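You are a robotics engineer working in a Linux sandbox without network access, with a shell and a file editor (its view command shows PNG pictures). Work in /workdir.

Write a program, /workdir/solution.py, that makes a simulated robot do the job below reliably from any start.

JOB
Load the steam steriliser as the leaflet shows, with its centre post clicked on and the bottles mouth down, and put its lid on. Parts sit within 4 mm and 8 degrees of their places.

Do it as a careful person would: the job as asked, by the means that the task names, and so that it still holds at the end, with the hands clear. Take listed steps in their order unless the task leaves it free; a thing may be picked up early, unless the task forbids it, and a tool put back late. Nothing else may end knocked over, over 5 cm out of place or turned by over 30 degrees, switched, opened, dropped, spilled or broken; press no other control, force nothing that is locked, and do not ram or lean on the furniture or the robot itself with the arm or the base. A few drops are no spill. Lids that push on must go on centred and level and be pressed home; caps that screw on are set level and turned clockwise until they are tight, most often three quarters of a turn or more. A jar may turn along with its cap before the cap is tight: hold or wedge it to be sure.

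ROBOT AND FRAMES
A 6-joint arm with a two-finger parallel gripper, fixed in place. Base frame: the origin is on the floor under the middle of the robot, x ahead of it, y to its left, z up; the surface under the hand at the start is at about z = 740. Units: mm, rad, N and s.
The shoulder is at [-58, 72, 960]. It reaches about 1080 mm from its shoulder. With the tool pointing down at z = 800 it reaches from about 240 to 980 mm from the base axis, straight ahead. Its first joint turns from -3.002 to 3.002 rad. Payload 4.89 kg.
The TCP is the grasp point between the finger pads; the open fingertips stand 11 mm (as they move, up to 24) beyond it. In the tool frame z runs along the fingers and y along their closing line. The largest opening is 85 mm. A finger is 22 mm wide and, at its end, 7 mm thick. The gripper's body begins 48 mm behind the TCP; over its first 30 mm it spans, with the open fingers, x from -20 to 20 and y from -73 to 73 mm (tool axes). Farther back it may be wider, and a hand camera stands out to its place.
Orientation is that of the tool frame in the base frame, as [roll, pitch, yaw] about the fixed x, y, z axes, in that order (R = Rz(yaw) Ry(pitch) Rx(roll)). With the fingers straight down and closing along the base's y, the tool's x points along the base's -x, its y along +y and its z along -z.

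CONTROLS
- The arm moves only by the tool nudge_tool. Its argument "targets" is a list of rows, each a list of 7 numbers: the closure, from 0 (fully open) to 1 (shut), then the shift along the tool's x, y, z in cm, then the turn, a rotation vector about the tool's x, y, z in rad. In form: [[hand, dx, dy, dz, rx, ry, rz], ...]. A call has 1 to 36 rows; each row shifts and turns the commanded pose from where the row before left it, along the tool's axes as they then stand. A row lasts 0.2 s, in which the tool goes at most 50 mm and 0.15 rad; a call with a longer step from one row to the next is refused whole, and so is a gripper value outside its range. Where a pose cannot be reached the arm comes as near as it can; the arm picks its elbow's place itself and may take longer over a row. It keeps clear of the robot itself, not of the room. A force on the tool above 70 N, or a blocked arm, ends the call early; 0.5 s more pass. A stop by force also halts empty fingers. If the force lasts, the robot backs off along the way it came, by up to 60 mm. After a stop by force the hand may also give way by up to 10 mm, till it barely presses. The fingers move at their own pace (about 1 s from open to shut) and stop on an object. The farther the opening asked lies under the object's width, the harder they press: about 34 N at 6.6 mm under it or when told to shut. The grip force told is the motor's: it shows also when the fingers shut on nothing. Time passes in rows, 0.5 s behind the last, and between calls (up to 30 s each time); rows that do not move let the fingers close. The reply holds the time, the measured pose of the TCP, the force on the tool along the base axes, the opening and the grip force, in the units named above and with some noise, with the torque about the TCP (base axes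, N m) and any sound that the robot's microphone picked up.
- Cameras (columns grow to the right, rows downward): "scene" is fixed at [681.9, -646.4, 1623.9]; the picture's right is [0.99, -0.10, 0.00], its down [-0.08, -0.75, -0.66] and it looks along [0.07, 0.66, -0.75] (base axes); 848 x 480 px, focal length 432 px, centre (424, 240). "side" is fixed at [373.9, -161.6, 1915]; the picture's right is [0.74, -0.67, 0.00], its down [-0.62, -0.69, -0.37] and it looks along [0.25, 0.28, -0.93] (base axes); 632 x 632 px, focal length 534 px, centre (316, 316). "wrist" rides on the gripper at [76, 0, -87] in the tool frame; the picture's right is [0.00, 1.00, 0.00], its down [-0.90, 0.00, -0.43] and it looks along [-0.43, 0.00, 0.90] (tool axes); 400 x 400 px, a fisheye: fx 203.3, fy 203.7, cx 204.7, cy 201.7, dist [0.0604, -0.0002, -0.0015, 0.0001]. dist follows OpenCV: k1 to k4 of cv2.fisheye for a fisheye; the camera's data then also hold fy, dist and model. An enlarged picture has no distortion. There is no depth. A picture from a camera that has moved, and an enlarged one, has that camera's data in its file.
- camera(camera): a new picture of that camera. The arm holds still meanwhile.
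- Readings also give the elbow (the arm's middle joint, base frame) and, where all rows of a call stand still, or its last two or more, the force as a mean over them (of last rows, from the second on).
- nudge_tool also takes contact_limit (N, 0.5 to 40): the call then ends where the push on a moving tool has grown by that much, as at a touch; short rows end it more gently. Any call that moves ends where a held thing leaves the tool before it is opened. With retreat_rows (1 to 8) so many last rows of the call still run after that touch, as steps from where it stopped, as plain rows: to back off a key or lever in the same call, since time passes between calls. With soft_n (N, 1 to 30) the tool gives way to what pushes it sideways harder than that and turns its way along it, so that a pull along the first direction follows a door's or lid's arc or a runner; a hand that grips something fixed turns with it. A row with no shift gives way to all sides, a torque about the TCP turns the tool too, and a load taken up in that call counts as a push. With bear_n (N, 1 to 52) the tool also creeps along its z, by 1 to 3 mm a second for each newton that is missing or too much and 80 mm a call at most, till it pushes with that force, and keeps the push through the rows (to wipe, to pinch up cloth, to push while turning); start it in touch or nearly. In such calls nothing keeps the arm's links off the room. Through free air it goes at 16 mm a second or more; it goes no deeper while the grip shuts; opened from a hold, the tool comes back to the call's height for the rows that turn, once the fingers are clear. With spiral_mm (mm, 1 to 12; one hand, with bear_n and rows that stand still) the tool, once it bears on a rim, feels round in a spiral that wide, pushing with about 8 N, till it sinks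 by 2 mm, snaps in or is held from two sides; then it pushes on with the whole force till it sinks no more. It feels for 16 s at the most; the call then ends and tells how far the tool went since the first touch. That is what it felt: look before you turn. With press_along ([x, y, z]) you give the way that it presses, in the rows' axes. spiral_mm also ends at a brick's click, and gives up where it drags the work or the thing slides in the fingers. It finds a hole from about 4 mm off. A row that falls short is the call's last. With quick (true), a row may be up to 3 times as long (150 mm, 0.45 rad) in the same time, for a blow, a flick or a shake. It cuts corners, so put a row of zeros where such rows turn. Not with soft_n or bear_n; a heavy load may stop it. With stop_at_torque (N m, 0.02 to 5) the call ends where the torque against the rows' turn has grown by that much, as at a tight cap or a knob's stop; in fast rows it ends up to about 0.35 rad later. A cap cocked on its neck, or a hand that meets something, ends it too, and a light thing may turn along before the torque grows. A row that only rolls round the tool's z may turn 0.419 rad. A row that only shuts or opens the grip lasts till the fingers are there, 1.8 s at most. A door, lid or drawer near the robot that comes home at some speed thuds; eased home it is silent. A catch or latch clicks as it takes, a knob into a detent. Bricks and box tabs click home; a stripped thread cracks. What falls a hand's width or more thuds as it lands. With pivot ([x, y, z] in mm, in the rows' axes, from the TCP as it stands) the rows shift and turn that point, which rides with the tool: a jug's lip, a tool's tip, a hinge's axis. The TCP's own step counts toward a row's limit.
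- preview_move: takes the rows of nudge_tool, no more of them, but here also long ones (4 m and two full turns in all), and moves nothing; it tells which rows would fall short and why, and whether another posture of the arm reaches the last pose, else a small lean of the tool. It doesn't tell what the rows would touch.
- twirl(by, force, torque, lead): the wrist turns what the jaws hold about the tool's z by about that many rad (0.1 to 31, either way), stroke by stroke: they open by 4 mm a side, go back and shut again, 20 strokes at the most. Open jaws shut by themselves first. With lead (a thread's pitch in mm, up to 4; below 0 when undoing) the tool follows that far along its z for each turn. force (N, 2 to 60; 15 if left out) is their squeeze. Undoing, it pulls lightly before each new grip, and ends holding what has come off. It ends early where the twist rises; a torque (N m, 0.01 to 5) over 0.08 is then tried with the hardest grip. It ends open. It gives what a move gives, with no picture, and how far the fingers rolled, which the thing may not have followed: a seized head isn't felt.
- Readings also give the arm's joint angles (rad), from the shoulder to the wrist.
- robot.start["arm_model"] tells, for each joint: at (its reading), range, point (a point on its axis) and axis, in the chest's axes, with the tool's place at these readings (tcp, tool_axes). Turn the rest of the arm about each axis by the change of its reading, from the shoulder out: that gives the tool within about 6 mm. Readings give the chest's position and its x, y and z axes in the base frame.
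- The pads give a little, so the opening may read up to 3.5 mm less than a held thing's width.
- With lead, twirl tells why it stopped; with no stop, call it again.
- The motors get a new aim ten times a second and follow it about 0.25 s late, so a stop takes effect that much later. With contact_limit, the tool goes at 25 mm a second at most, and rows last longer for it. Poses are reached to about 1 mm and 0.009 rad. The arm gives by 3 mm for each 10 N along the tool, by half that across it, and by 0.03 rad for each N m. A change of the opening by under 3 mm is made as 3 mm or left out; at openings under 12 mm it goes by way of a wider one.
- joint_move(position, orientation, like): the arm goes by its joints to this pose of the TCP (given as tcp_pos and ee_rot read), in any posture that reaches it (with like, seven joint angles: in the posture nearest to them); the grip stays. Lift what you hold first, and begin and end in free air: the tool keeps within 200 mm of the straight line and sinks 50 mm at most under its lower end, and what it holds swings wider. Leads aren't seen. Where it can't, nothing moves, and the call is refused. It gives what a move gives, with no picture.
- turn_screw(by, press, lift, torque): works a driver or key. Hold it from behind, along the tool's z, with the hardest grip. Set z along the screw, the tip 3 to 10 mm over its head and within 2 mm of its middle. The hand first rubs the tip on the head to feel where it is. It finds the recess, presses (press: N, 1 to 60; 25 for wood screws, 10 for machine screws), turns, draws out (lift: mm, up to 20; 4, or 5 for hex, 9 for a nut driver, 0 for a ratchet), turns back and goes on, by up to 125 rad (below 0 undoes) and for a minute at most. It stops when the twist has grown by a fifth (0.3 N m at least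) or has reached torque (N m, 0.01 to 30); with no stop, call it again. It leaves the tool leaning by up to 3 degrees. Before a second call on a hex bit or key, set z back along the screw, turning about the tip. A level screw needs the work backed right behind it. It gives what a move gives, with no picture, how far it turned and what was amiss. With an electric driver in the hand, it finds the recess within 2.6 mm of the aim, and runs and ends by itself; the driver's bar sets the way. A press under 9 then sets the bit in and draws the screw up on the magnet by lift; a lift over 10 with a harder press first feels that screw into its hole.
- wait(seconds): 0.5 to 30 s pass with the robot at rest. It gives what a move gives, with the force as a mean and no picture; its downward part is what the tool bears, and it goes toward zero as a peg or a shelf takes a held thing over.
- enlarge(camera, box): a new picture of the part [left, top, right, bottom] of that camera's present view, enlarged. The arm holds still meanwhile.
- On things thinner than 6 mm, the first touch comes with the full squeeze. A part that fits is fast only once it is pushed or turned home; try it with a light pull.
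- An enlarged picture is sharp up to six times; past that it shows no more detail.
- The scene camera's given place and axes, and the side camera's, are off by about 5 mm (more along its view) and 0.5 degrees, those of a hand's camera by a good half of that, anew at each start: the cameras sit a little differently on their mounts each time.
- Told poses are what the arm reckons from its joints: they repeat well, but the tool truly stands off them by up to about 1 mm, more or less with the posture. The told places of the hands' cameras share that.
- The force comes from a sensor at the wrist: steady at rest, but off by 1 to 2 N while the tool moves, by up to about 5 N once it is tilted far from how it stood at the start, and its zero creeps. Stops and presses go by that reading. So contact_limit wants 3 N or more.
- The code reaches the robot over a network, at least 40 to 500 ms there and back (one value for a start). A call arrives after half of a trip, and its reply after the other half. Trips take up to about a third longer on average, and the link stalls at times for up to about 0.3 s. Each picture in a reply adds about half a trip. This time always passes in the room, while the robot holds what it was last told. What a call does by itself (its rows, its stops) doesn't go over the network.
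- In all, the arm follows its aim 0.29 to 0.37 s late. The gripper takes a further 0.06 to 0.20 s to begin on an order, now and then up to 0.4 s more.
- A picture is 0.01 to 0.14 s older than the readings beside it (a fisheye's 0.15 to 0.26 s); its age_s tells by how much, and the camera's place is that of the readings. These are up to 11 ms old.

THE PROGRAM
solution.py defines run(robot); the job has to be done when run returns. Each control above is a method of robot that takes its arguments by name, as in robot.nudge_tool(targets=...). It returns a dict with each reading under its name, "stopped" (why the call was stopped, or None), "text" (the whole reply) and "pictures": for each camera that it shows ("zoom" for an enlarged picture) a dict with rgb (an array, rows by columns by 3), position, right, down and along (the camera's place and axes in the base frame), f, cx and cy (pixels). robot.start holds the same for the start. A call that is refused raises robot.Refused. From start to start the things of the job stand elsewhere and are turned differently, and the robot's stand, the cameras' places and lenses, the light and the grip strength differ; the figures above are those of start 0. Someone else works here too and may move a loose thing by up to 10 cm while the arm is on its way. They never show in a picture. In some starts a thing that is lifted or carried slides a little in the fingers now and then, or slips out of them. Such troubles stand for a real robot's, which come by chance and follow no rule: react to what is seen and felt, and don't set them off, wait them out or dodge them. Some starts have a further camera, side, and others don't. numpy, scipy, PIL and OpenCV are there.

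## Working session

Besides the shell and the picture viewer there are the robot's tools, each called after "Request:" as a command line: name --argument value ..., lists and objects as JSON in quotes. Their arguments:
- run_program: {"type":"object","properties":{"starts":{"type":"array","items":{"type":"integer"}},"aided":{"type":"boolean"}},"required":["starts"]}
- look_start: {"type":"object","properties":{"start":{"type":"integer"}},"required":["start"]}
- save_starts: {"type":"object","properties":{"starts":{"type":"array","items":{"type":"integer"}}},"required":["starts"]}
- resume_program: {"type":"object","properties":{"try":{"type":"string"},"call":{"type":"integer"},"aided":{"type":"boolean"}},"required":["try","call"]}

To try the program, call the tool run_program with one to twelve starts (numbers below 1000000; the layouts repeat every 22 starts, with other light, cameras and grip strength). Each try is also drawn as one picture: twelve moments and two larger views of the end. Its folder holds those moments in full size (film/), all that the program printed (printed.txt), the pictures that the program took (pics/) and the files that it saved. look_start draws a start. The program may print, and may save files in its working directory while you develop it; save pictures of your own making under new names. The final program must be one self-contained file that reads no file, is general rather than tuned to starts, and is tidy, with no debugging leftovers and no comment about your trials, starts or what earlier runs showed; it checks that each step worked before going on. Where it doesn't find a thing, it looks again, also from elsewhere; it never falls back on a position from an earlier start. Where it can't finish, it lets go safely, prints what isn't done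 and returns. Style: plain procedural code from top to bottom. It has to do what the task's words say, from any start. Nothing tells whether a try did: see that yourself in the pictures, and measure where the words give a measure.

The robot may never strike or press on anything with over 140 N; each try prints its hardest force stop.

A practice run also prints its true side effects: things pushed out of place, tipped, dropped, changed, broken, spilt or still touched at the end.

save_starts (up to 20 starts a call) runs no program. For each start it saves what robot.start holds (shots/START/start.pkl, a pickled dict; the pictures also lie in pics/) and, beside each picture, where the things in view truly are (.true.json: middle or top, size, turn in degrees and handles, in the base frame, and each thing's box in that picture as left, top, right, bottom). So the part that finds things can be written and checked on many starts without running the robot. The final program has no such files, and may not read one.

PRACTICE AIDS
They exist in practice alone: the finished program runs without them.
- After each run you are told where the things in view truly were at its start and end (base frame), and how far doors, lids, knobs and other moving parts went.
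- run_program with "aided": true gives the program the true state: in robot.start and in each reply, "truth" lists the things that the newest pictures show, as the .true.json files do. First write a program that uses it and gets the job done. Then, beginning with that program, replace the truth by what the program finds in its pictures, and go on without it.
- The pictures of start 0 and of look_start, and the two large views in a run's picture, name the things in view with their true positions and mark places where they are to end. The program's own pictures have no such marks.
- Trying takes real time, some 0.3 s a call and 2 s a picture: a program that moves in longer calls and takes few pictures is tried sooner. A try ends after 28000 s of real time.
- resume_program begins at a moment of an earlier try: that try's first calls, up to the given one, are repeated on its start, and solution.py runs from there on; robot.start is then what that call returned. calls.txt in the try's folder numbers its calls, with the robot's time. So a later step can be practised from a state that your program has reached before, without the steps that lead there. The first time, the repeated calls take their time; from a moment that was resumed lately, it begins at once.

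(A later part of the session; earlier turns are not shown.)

Request:
run_program --starts '[0]'

```text
start 0: the program ran to its end; ended at 6 s after 17 calls; force stops 0; side effects: none; picture: runs/004_start0/film.png
truly, at the start (base frame, mm): steriliser base middle [629.0, 134.0, 772.0], turned -45.0 degrees; bottle rack middle [405.0, 256.0, 763.0], turned -33.0 degrees; teat deck middle [709.0, -144.0, 756.0], turned 53.0 degrees; steriliser lid middle [1096.0, -6.0, 845.0], turned -132.0 degrees; washed bottle middle [539.0, 379.0, 793.0], turned 121.0 degrees; washed cover middle [191.0, 384.0, 764.0], turned -112.0 degrees; washed teat middle [459.0, 33.0, 758.0], turned 117.0 degrees; washed ring middle [854.0, -356.0, 750.0], turned -117.0 degrees; washed bottle middle [554.0, 541.0, 793.0], turned 174.0 degrees; washed cover middle [386.0, 469.0, 764.0], turned 66.0 degrees; washed teat middle [537.0, 13.0, 758.0], turned -169.0 degrees; washed ring middle [1016.0, -212.0, 750.0], turned -133.0 degrees; washed bottle middle [431.0, 565.0, 793.0], turned -148.0 degrees; washed cover middle [359.0, 633.0, 764.0], turned 154.0 degrees; washed teat middle [589.0, -48.0, 758.0], turned 147.0 degrees; washed ring middle [760.0, 239.0, 750.0], turned 160.0 degrees
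truly, at the end (base frame, mm): steriliser base middle [629.0, 134.0, 772.0], turned -45.0 degrees; bottle rack middle [405.0, 256.0, 763.0], turned -33.0 degrees; teat deck middle [709.0, -144.0, 756.0], turned 53.0 degrees; steriliser lid middle [1096.0, -6.0, 845.0], turned -132.0 degrees; washed bottle middle [539.0, 379.0, 793.0], turned 121.0 degrees; washed cover middle [191.0, 384.0, 764.0], turned -112.0 degrees; washed teat middle [459.0, 33.0, 758.0], turned 117.0 degrees; washed ring middle [854.0, -356.0, 750.0], turned -117.0 degrees; washed bottle middle [554.0, 541.0, 793.0], turned 174.0 degrees; washed cover middle [386.0, 469.0, 764.0], turned 66.0 degrees; washed teat middle [537.0, 13.0, 758.0], turned -169.0 degrees; washed ring middle [1016.0, -212.0, 750.0], turned -133.0 degrees; washed bottle middle [431.0, 565.0, 793.0], turned -148.0 degrees; washed cover middle [359.0, 633.0, 764.0], turned 154.0 degrees; washed teat middle [589.0, -48.0, 758.0], turned 147.0 degrees; washed ring middle [760.0, 239.0, 750.0], turned 160.0 degrees
3.08 times; it has an f, cx and cy of its own
{'position': array([ 373.9, -161.6, 1915. ]), 'right': array([ 0.7414, -0.6711,  0.    ]), 'down': array([-0.6227, -0.688 , -0.3726]), 'along': array([ 0.2501,  0.2763, -0.928 ]), 'f': 1647.3, 'cx': 249.7, 'cy': 696.7, 'age_s': 0.071, 'rgb': (632, 632, 3)}
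(632, 632, 3)
(632, 632, 3)
(632, 632, 3)
(632, 632, 3)
(632, 632, 3)
(632, 632, 3)
(632, 632, 3)
(632, 632, 3)
(632, 632, 3)
(632, 632, 3)
(632, 632, 3)
{'position': array([  81.1,  417.6, 1128.1]), 'right': array([3.e-04, 1.e+00, 6.e-04]), 'down': array([ 9.022e-01, -5.000e-04,  4.315e-01]), 'along': array([ 4.315e-01,  5.000e-04, -9.022e-01]), 'f': 696.3, 'cx': 415.9, 'cy': 8.1, 'age_s': 0.172, 'rgb': (400, 400, 3)}
```

```bash
cd /workdir; ls runs/004_start0/pics; cat runs/004_start0/calls.txt | cut -c1-150
```

```text
000_scene.json
000_scene.png
000_side.json
000_side.png
000_wrist.json
000_wrist.png
001_zoom.json
001_zoom.png
002_zoom.json
002_zoom.png
003_zoom.json
003_zoom.png
004_zoom.json
004_zoom.png
005_zoom.json
005_zoom.png
006_zoom.json
006_zoom.png
007_zoom.json
007_zoom.png
008_zoom.json
008_zoom.png
009_zoom.json
009_zoom.png
010_zoom.json
010_zoom.png
011_zoom.json
011_zoom.png
012_zoom.json
012_zoom.png
013_zoom.json
013_zoom.png
014_zoom.json
014_zoom.png
015_zoom.json
015_zoom.png
016_zoom.json
016_zoom.png
018_zoom.json
018_zoom.png
1 0.2 s enlarge
2 0.5 s enlarge
3 0.8 s enlarge
4 1.1 s enlarge
5 1.5 s enlarge
6 1.8 s enlarge
7 2.1 s enlarge
8 2.4 s enlarge
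9 2.8 s enlarge
10 3.1 s enlarge
11 3.4 s enlarge
12 3.7 s enlarge
13 4.0 s enlarge
14 4.4 s enlarge
15 4.7 s enlarge
16 5.0 s enlarge
17 5.4 s enlarge
```

View /workdir/runs/004_start0/pics/001_zoom.png

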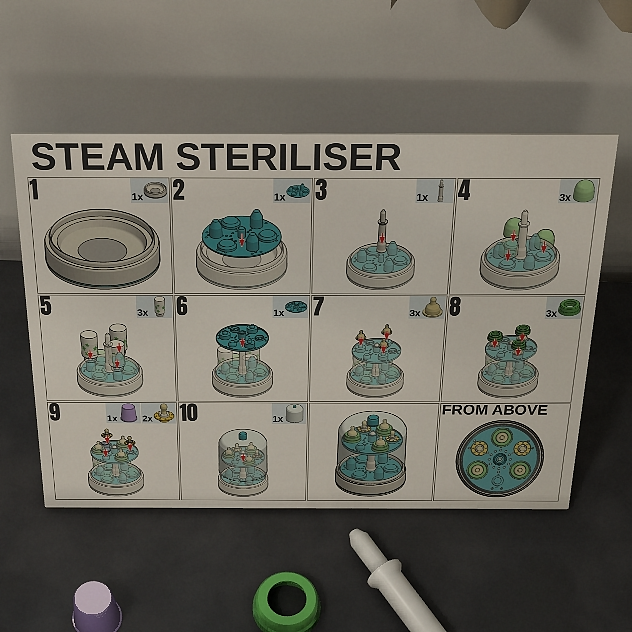

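View /workdir/runs/004_start0/pics/002_zoom.png

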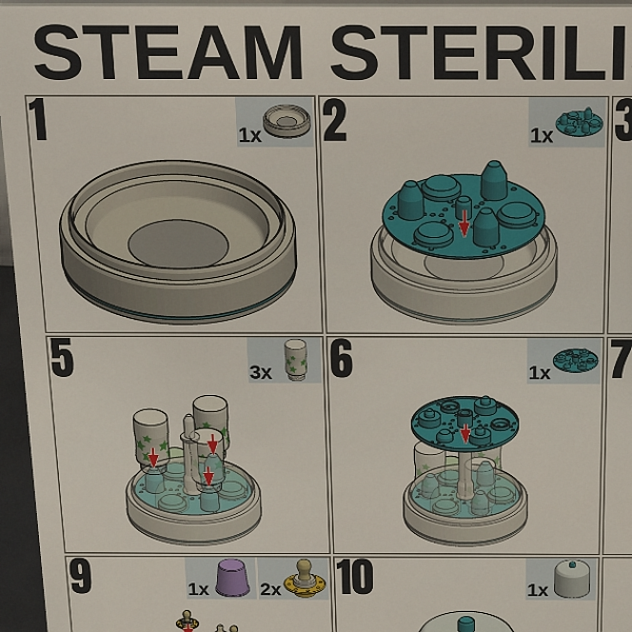

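View /workdir/runs/004_start0/pics/003_zoom.png

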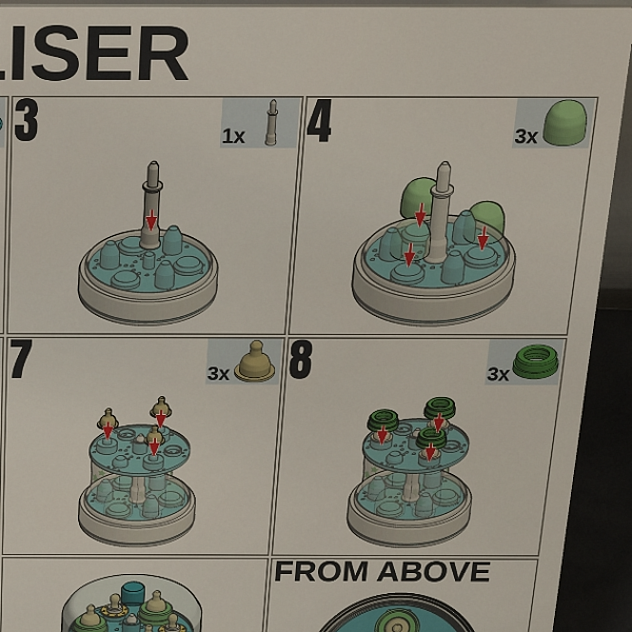

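View /workdir/runs/004_start0/pics/004_zoom.png

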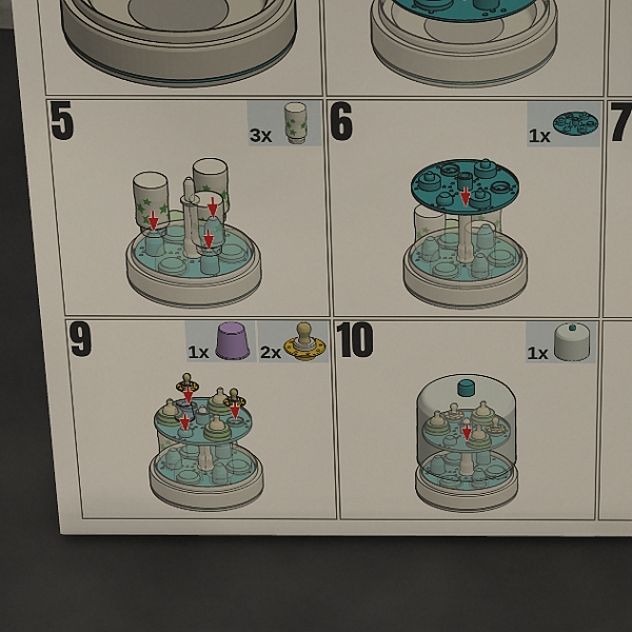

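View /workdir/runs/004_start0/pics/005_zoom.png

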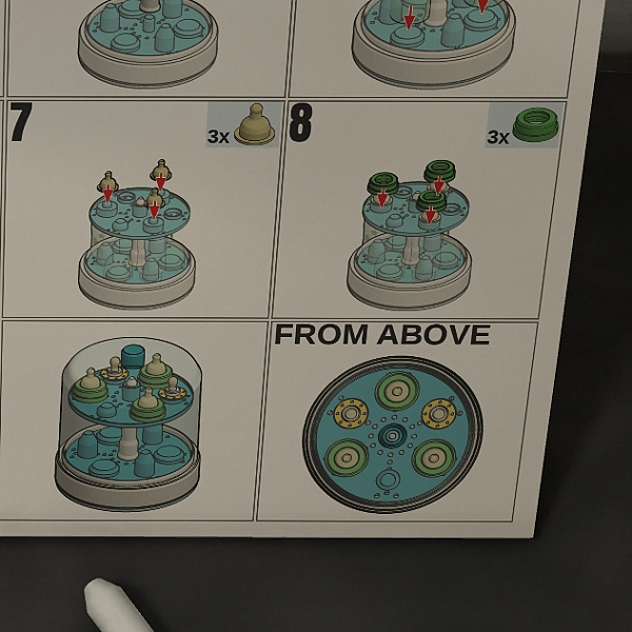

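```bash
cd /workdir; mkdir -p tmp; cat > mont.py <<'E'
import sys, cv2, numpy as np
def mont(files, out, cols=3, size=None):
    ims=[cv2.imread(f) if isinstance(f,str) else f for f in files]
    if size: ims=[cv2.resize(i,(size,int(size*i.shape[0]/i.shape[1])),interpolation=cv2.INTER_AREA if size<i.shape[1] else cv2.INTER_CUBIC) for i in ims]
    h=max(i.shape[0] for i in ims); w=max(i.shape[1] for i in ims)
    rows=(len(ims)+cols-1)//cols
    M=np.zeros((rows*h,cols*w,3),np.uint8)
    for k,i in enumerate(ims):
        M[k//cols*h:k//cols*h+i.shape[0],k%cols*w:k%cols*w+i.shape[1]]=i
    cv2.imwrite(out,M)
if __name__=="__main__":
    mont(sys.argv[4:],sys.argv[1],int(sys.argv[2]),int(sys.argv[3]) or None)
E
P=runs/004_start0/pics; python3 mont.py tmp/a.png 2 0 $P/006_zoom.png $P/007_zoom.png $P/008_zoom.png $P/009_zoom.png;  python3 mont.py tmp/b.png 2 0 $P/010_zoom.png $P/011_zoom.png $P/012_zoom.png $P/018_zoom.png; python3 mont.py tmp/c.png 2 0 $P/013_zoom.png $P/014_zoom.png $P/015_zoom.png $P/016_zoom.png
```

```text
(no output)
```

View /workdir/tmp/a.png

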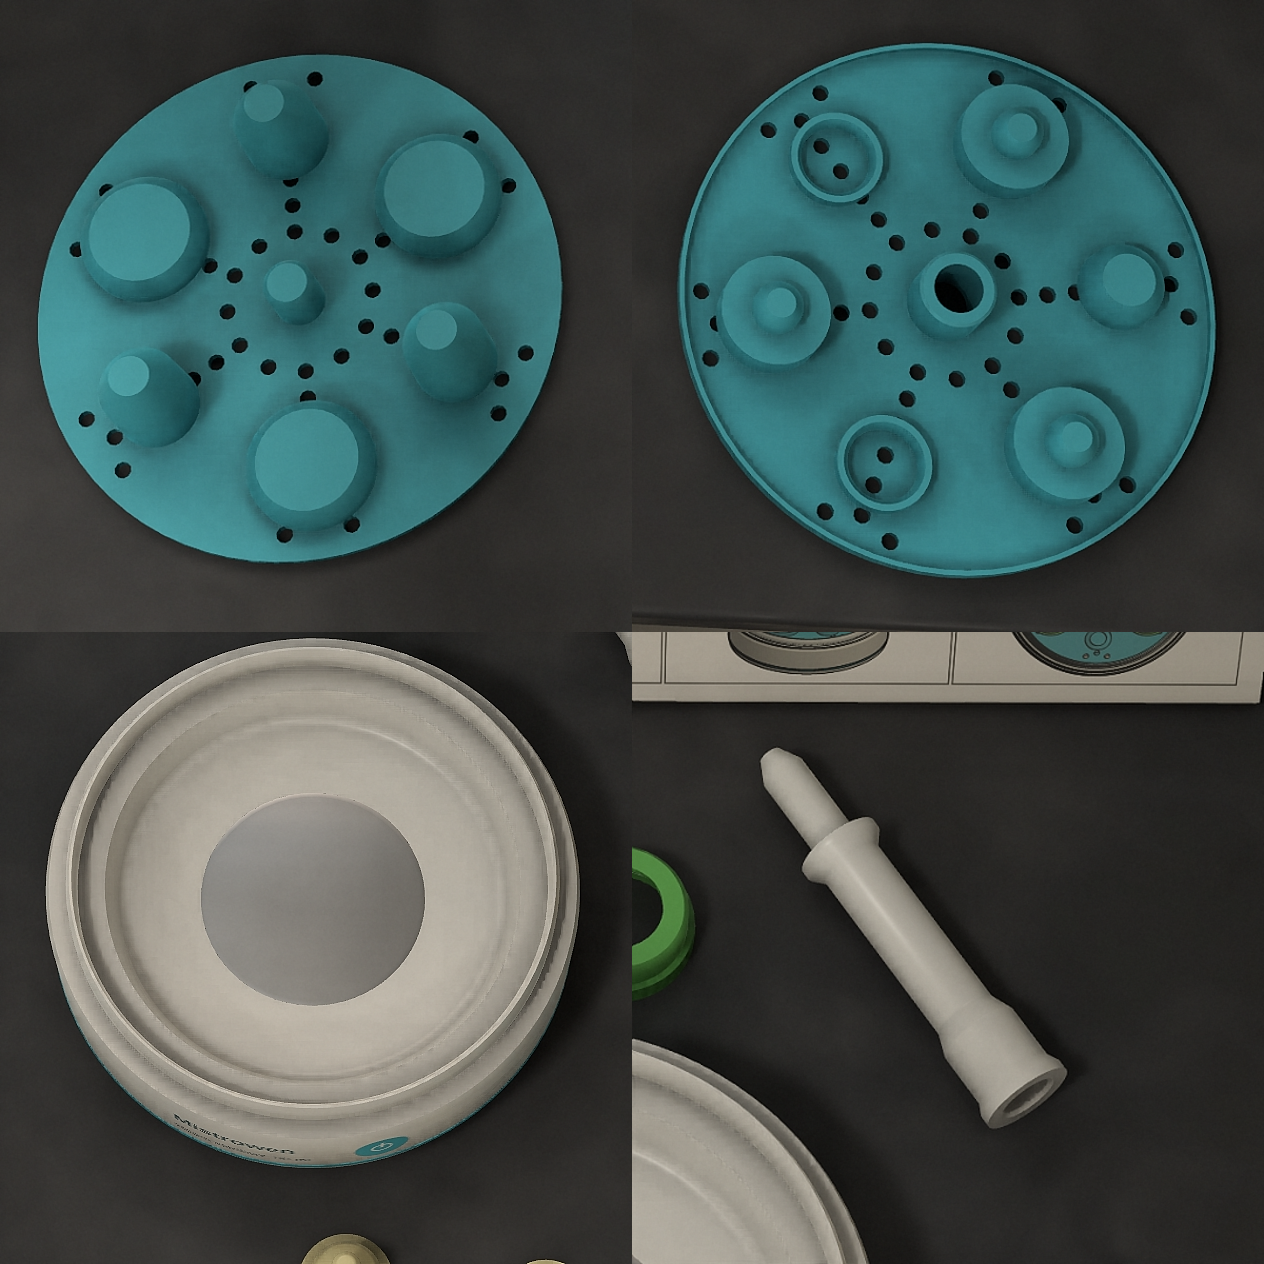

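View /workdir/tmp/b.png

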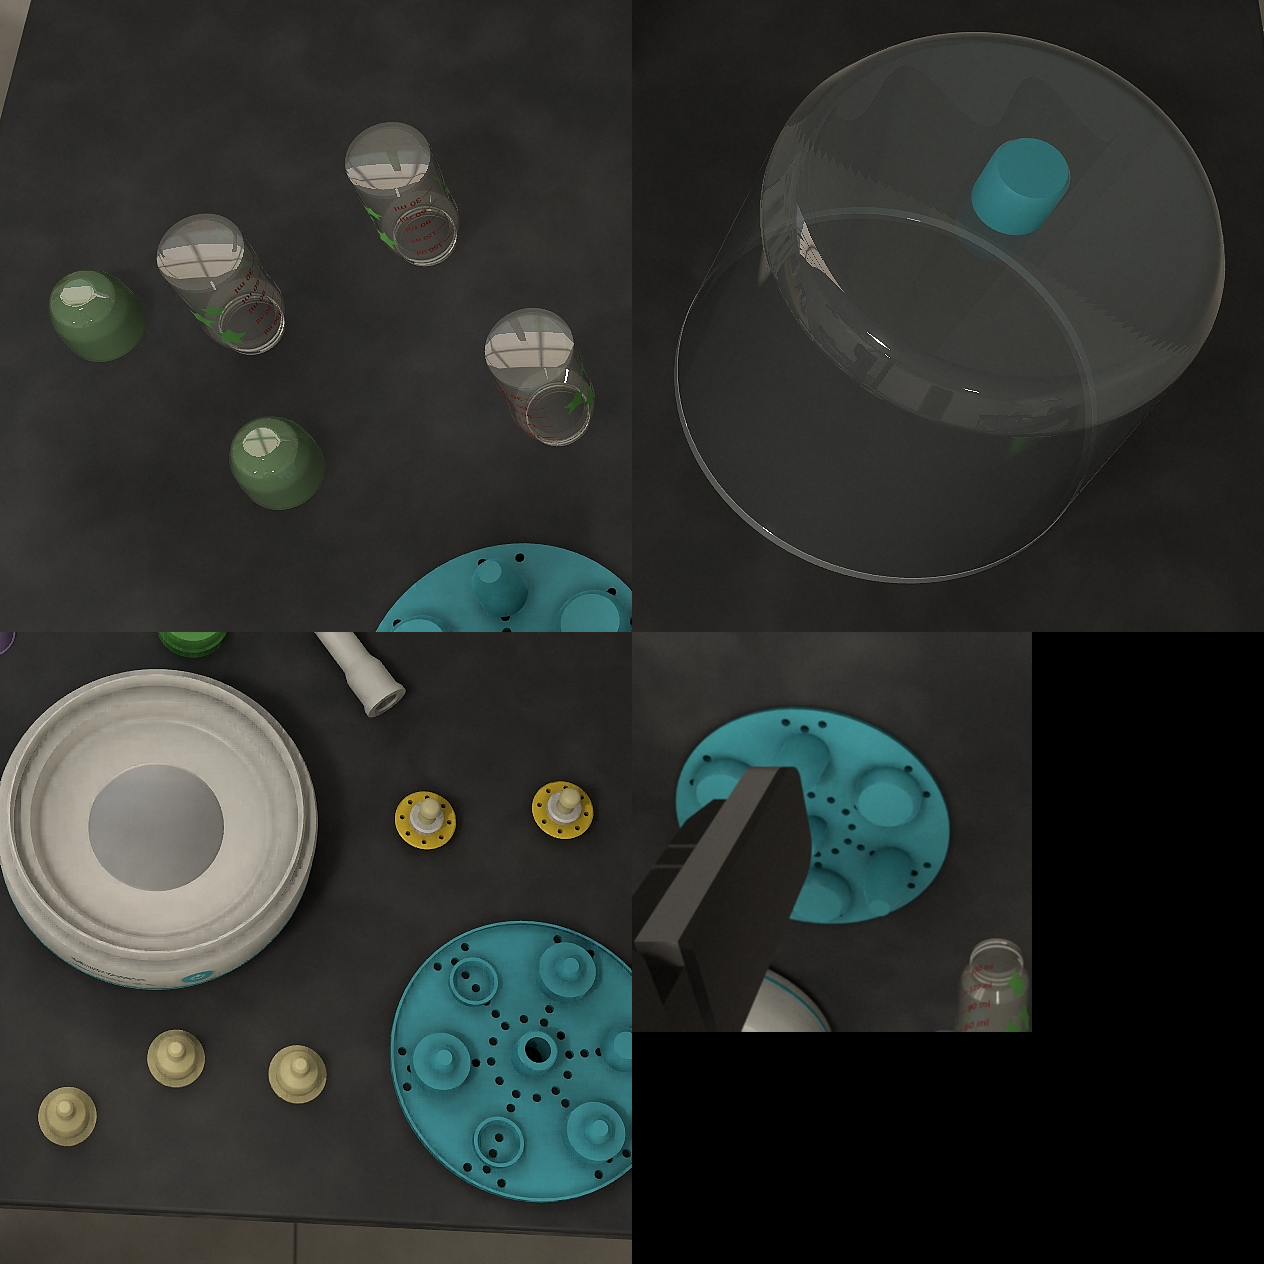

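View /workdir/tmp/c.png

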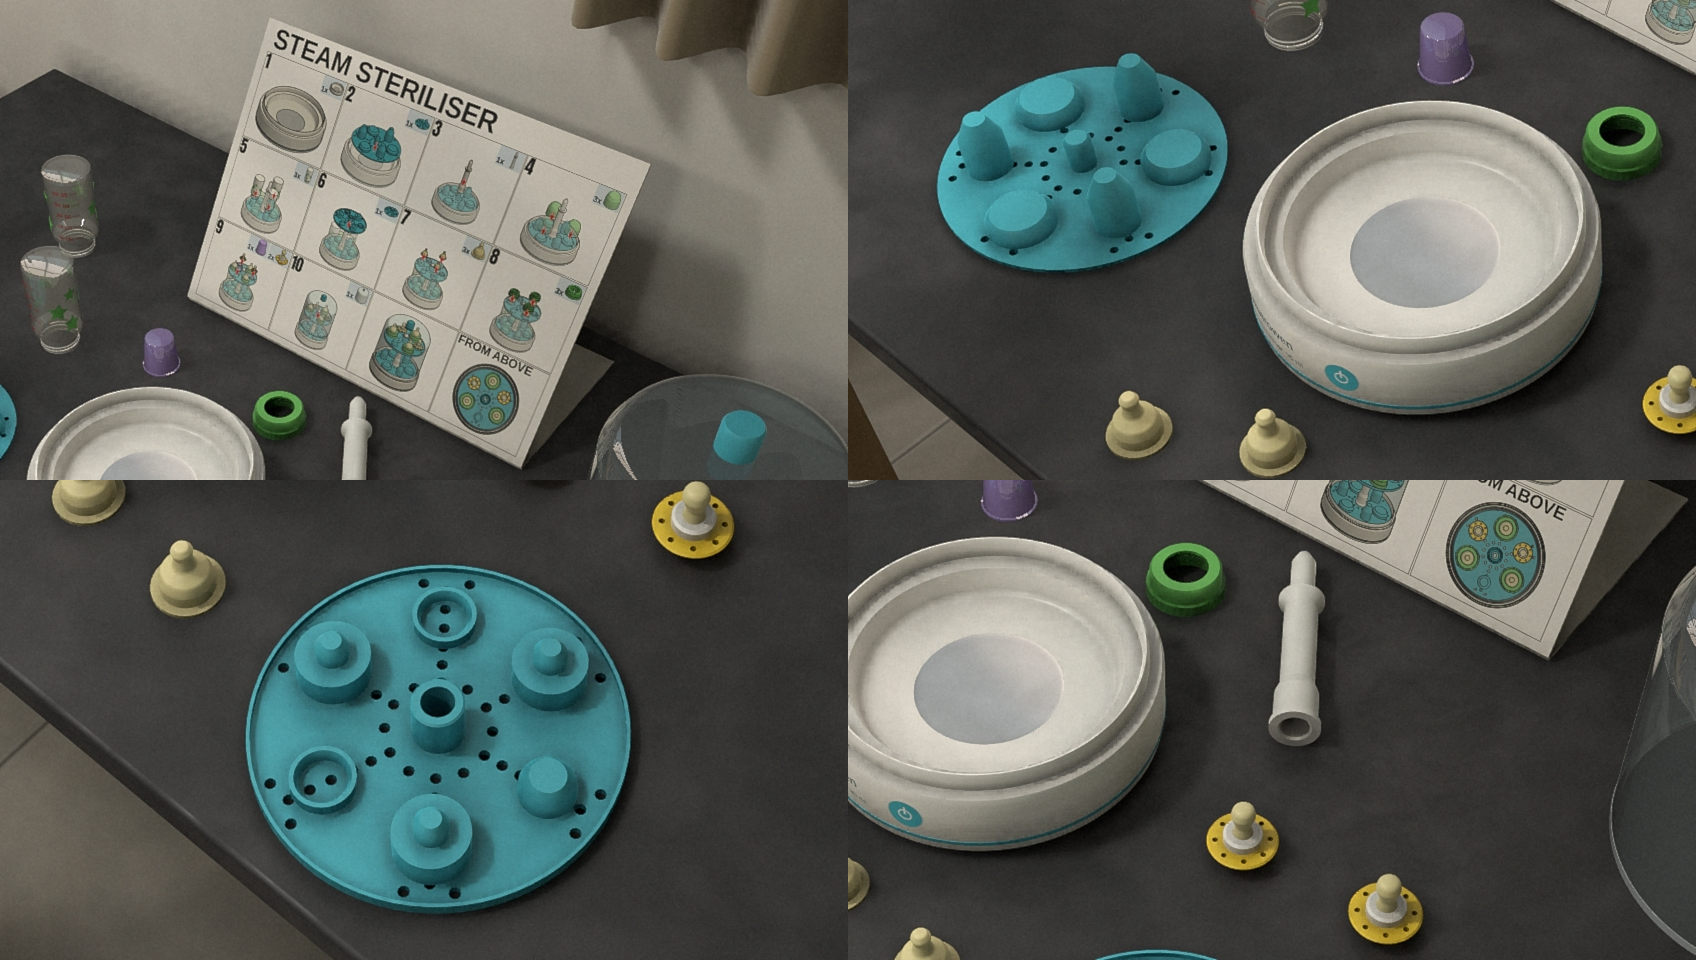

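```bash
cd /workdir; cat > t1.py <<'E'
import pickle, numpy as np, cv2, json
from mont import mont
def ortho(p,z=750,c=(700,200),ang=-45,W=1400,H=800,s=0.5):
    a=np.radians(ang); u=np.array([np.cos(a),np.sin(a)]); v=np.array([np.sin(a),-np.cos(a)])
    xs,ys=np.meshgrid((np.arange(int(W*s))/s-W/2),(np.arange(int(H*s))/s-H/2))
    P=np.stack([c[0]+xs*u[0]+ys*v[0],c[1]+xs*u[1]+ys*v[1],np.full_like(xs,z)],-1)-p['position']
    d=P@p['along']
    return cv2.remap(p['rgb'][:,:,::-1].copy(),(p['cx']+p['f']*(P@p['right'])/d).astype('f4'),(p['cy']+p['f']*(P@p['down'])/d).astype('f4'),cv2.INTER_LINEAR)
ims=[]
for i in range(22):
    s=pickle.load(open(f'shots/{i}/start.pkl','rb'))
    o=ortho(s['pictures']['side'],s=0.45); cv2.putText(o,str(i),(5,20),0,0.7,(0,255,255),2); ims.append(o)
mont(ims[:12],'tmp/a.png',3); mont(ims[12:],'tmp/b.png',3)
ims=[]
for i in range(22):
    s=pickle.load(open(f'shots/{i}/start.pkl','rb'))
    o=s['pictures']['scene']['rgb'][:,:,::-1].copy(); cv2.putText(o,str(i),(5,30),0,1,(0,255,255),2); ims.append(o)
mont([ims[i] for i in (2,5,7,8,9,12,13,15,16,17,20,21)],'tmp/c.png',3,630)
E
python3 t1.py
```

```text
(no output)
```

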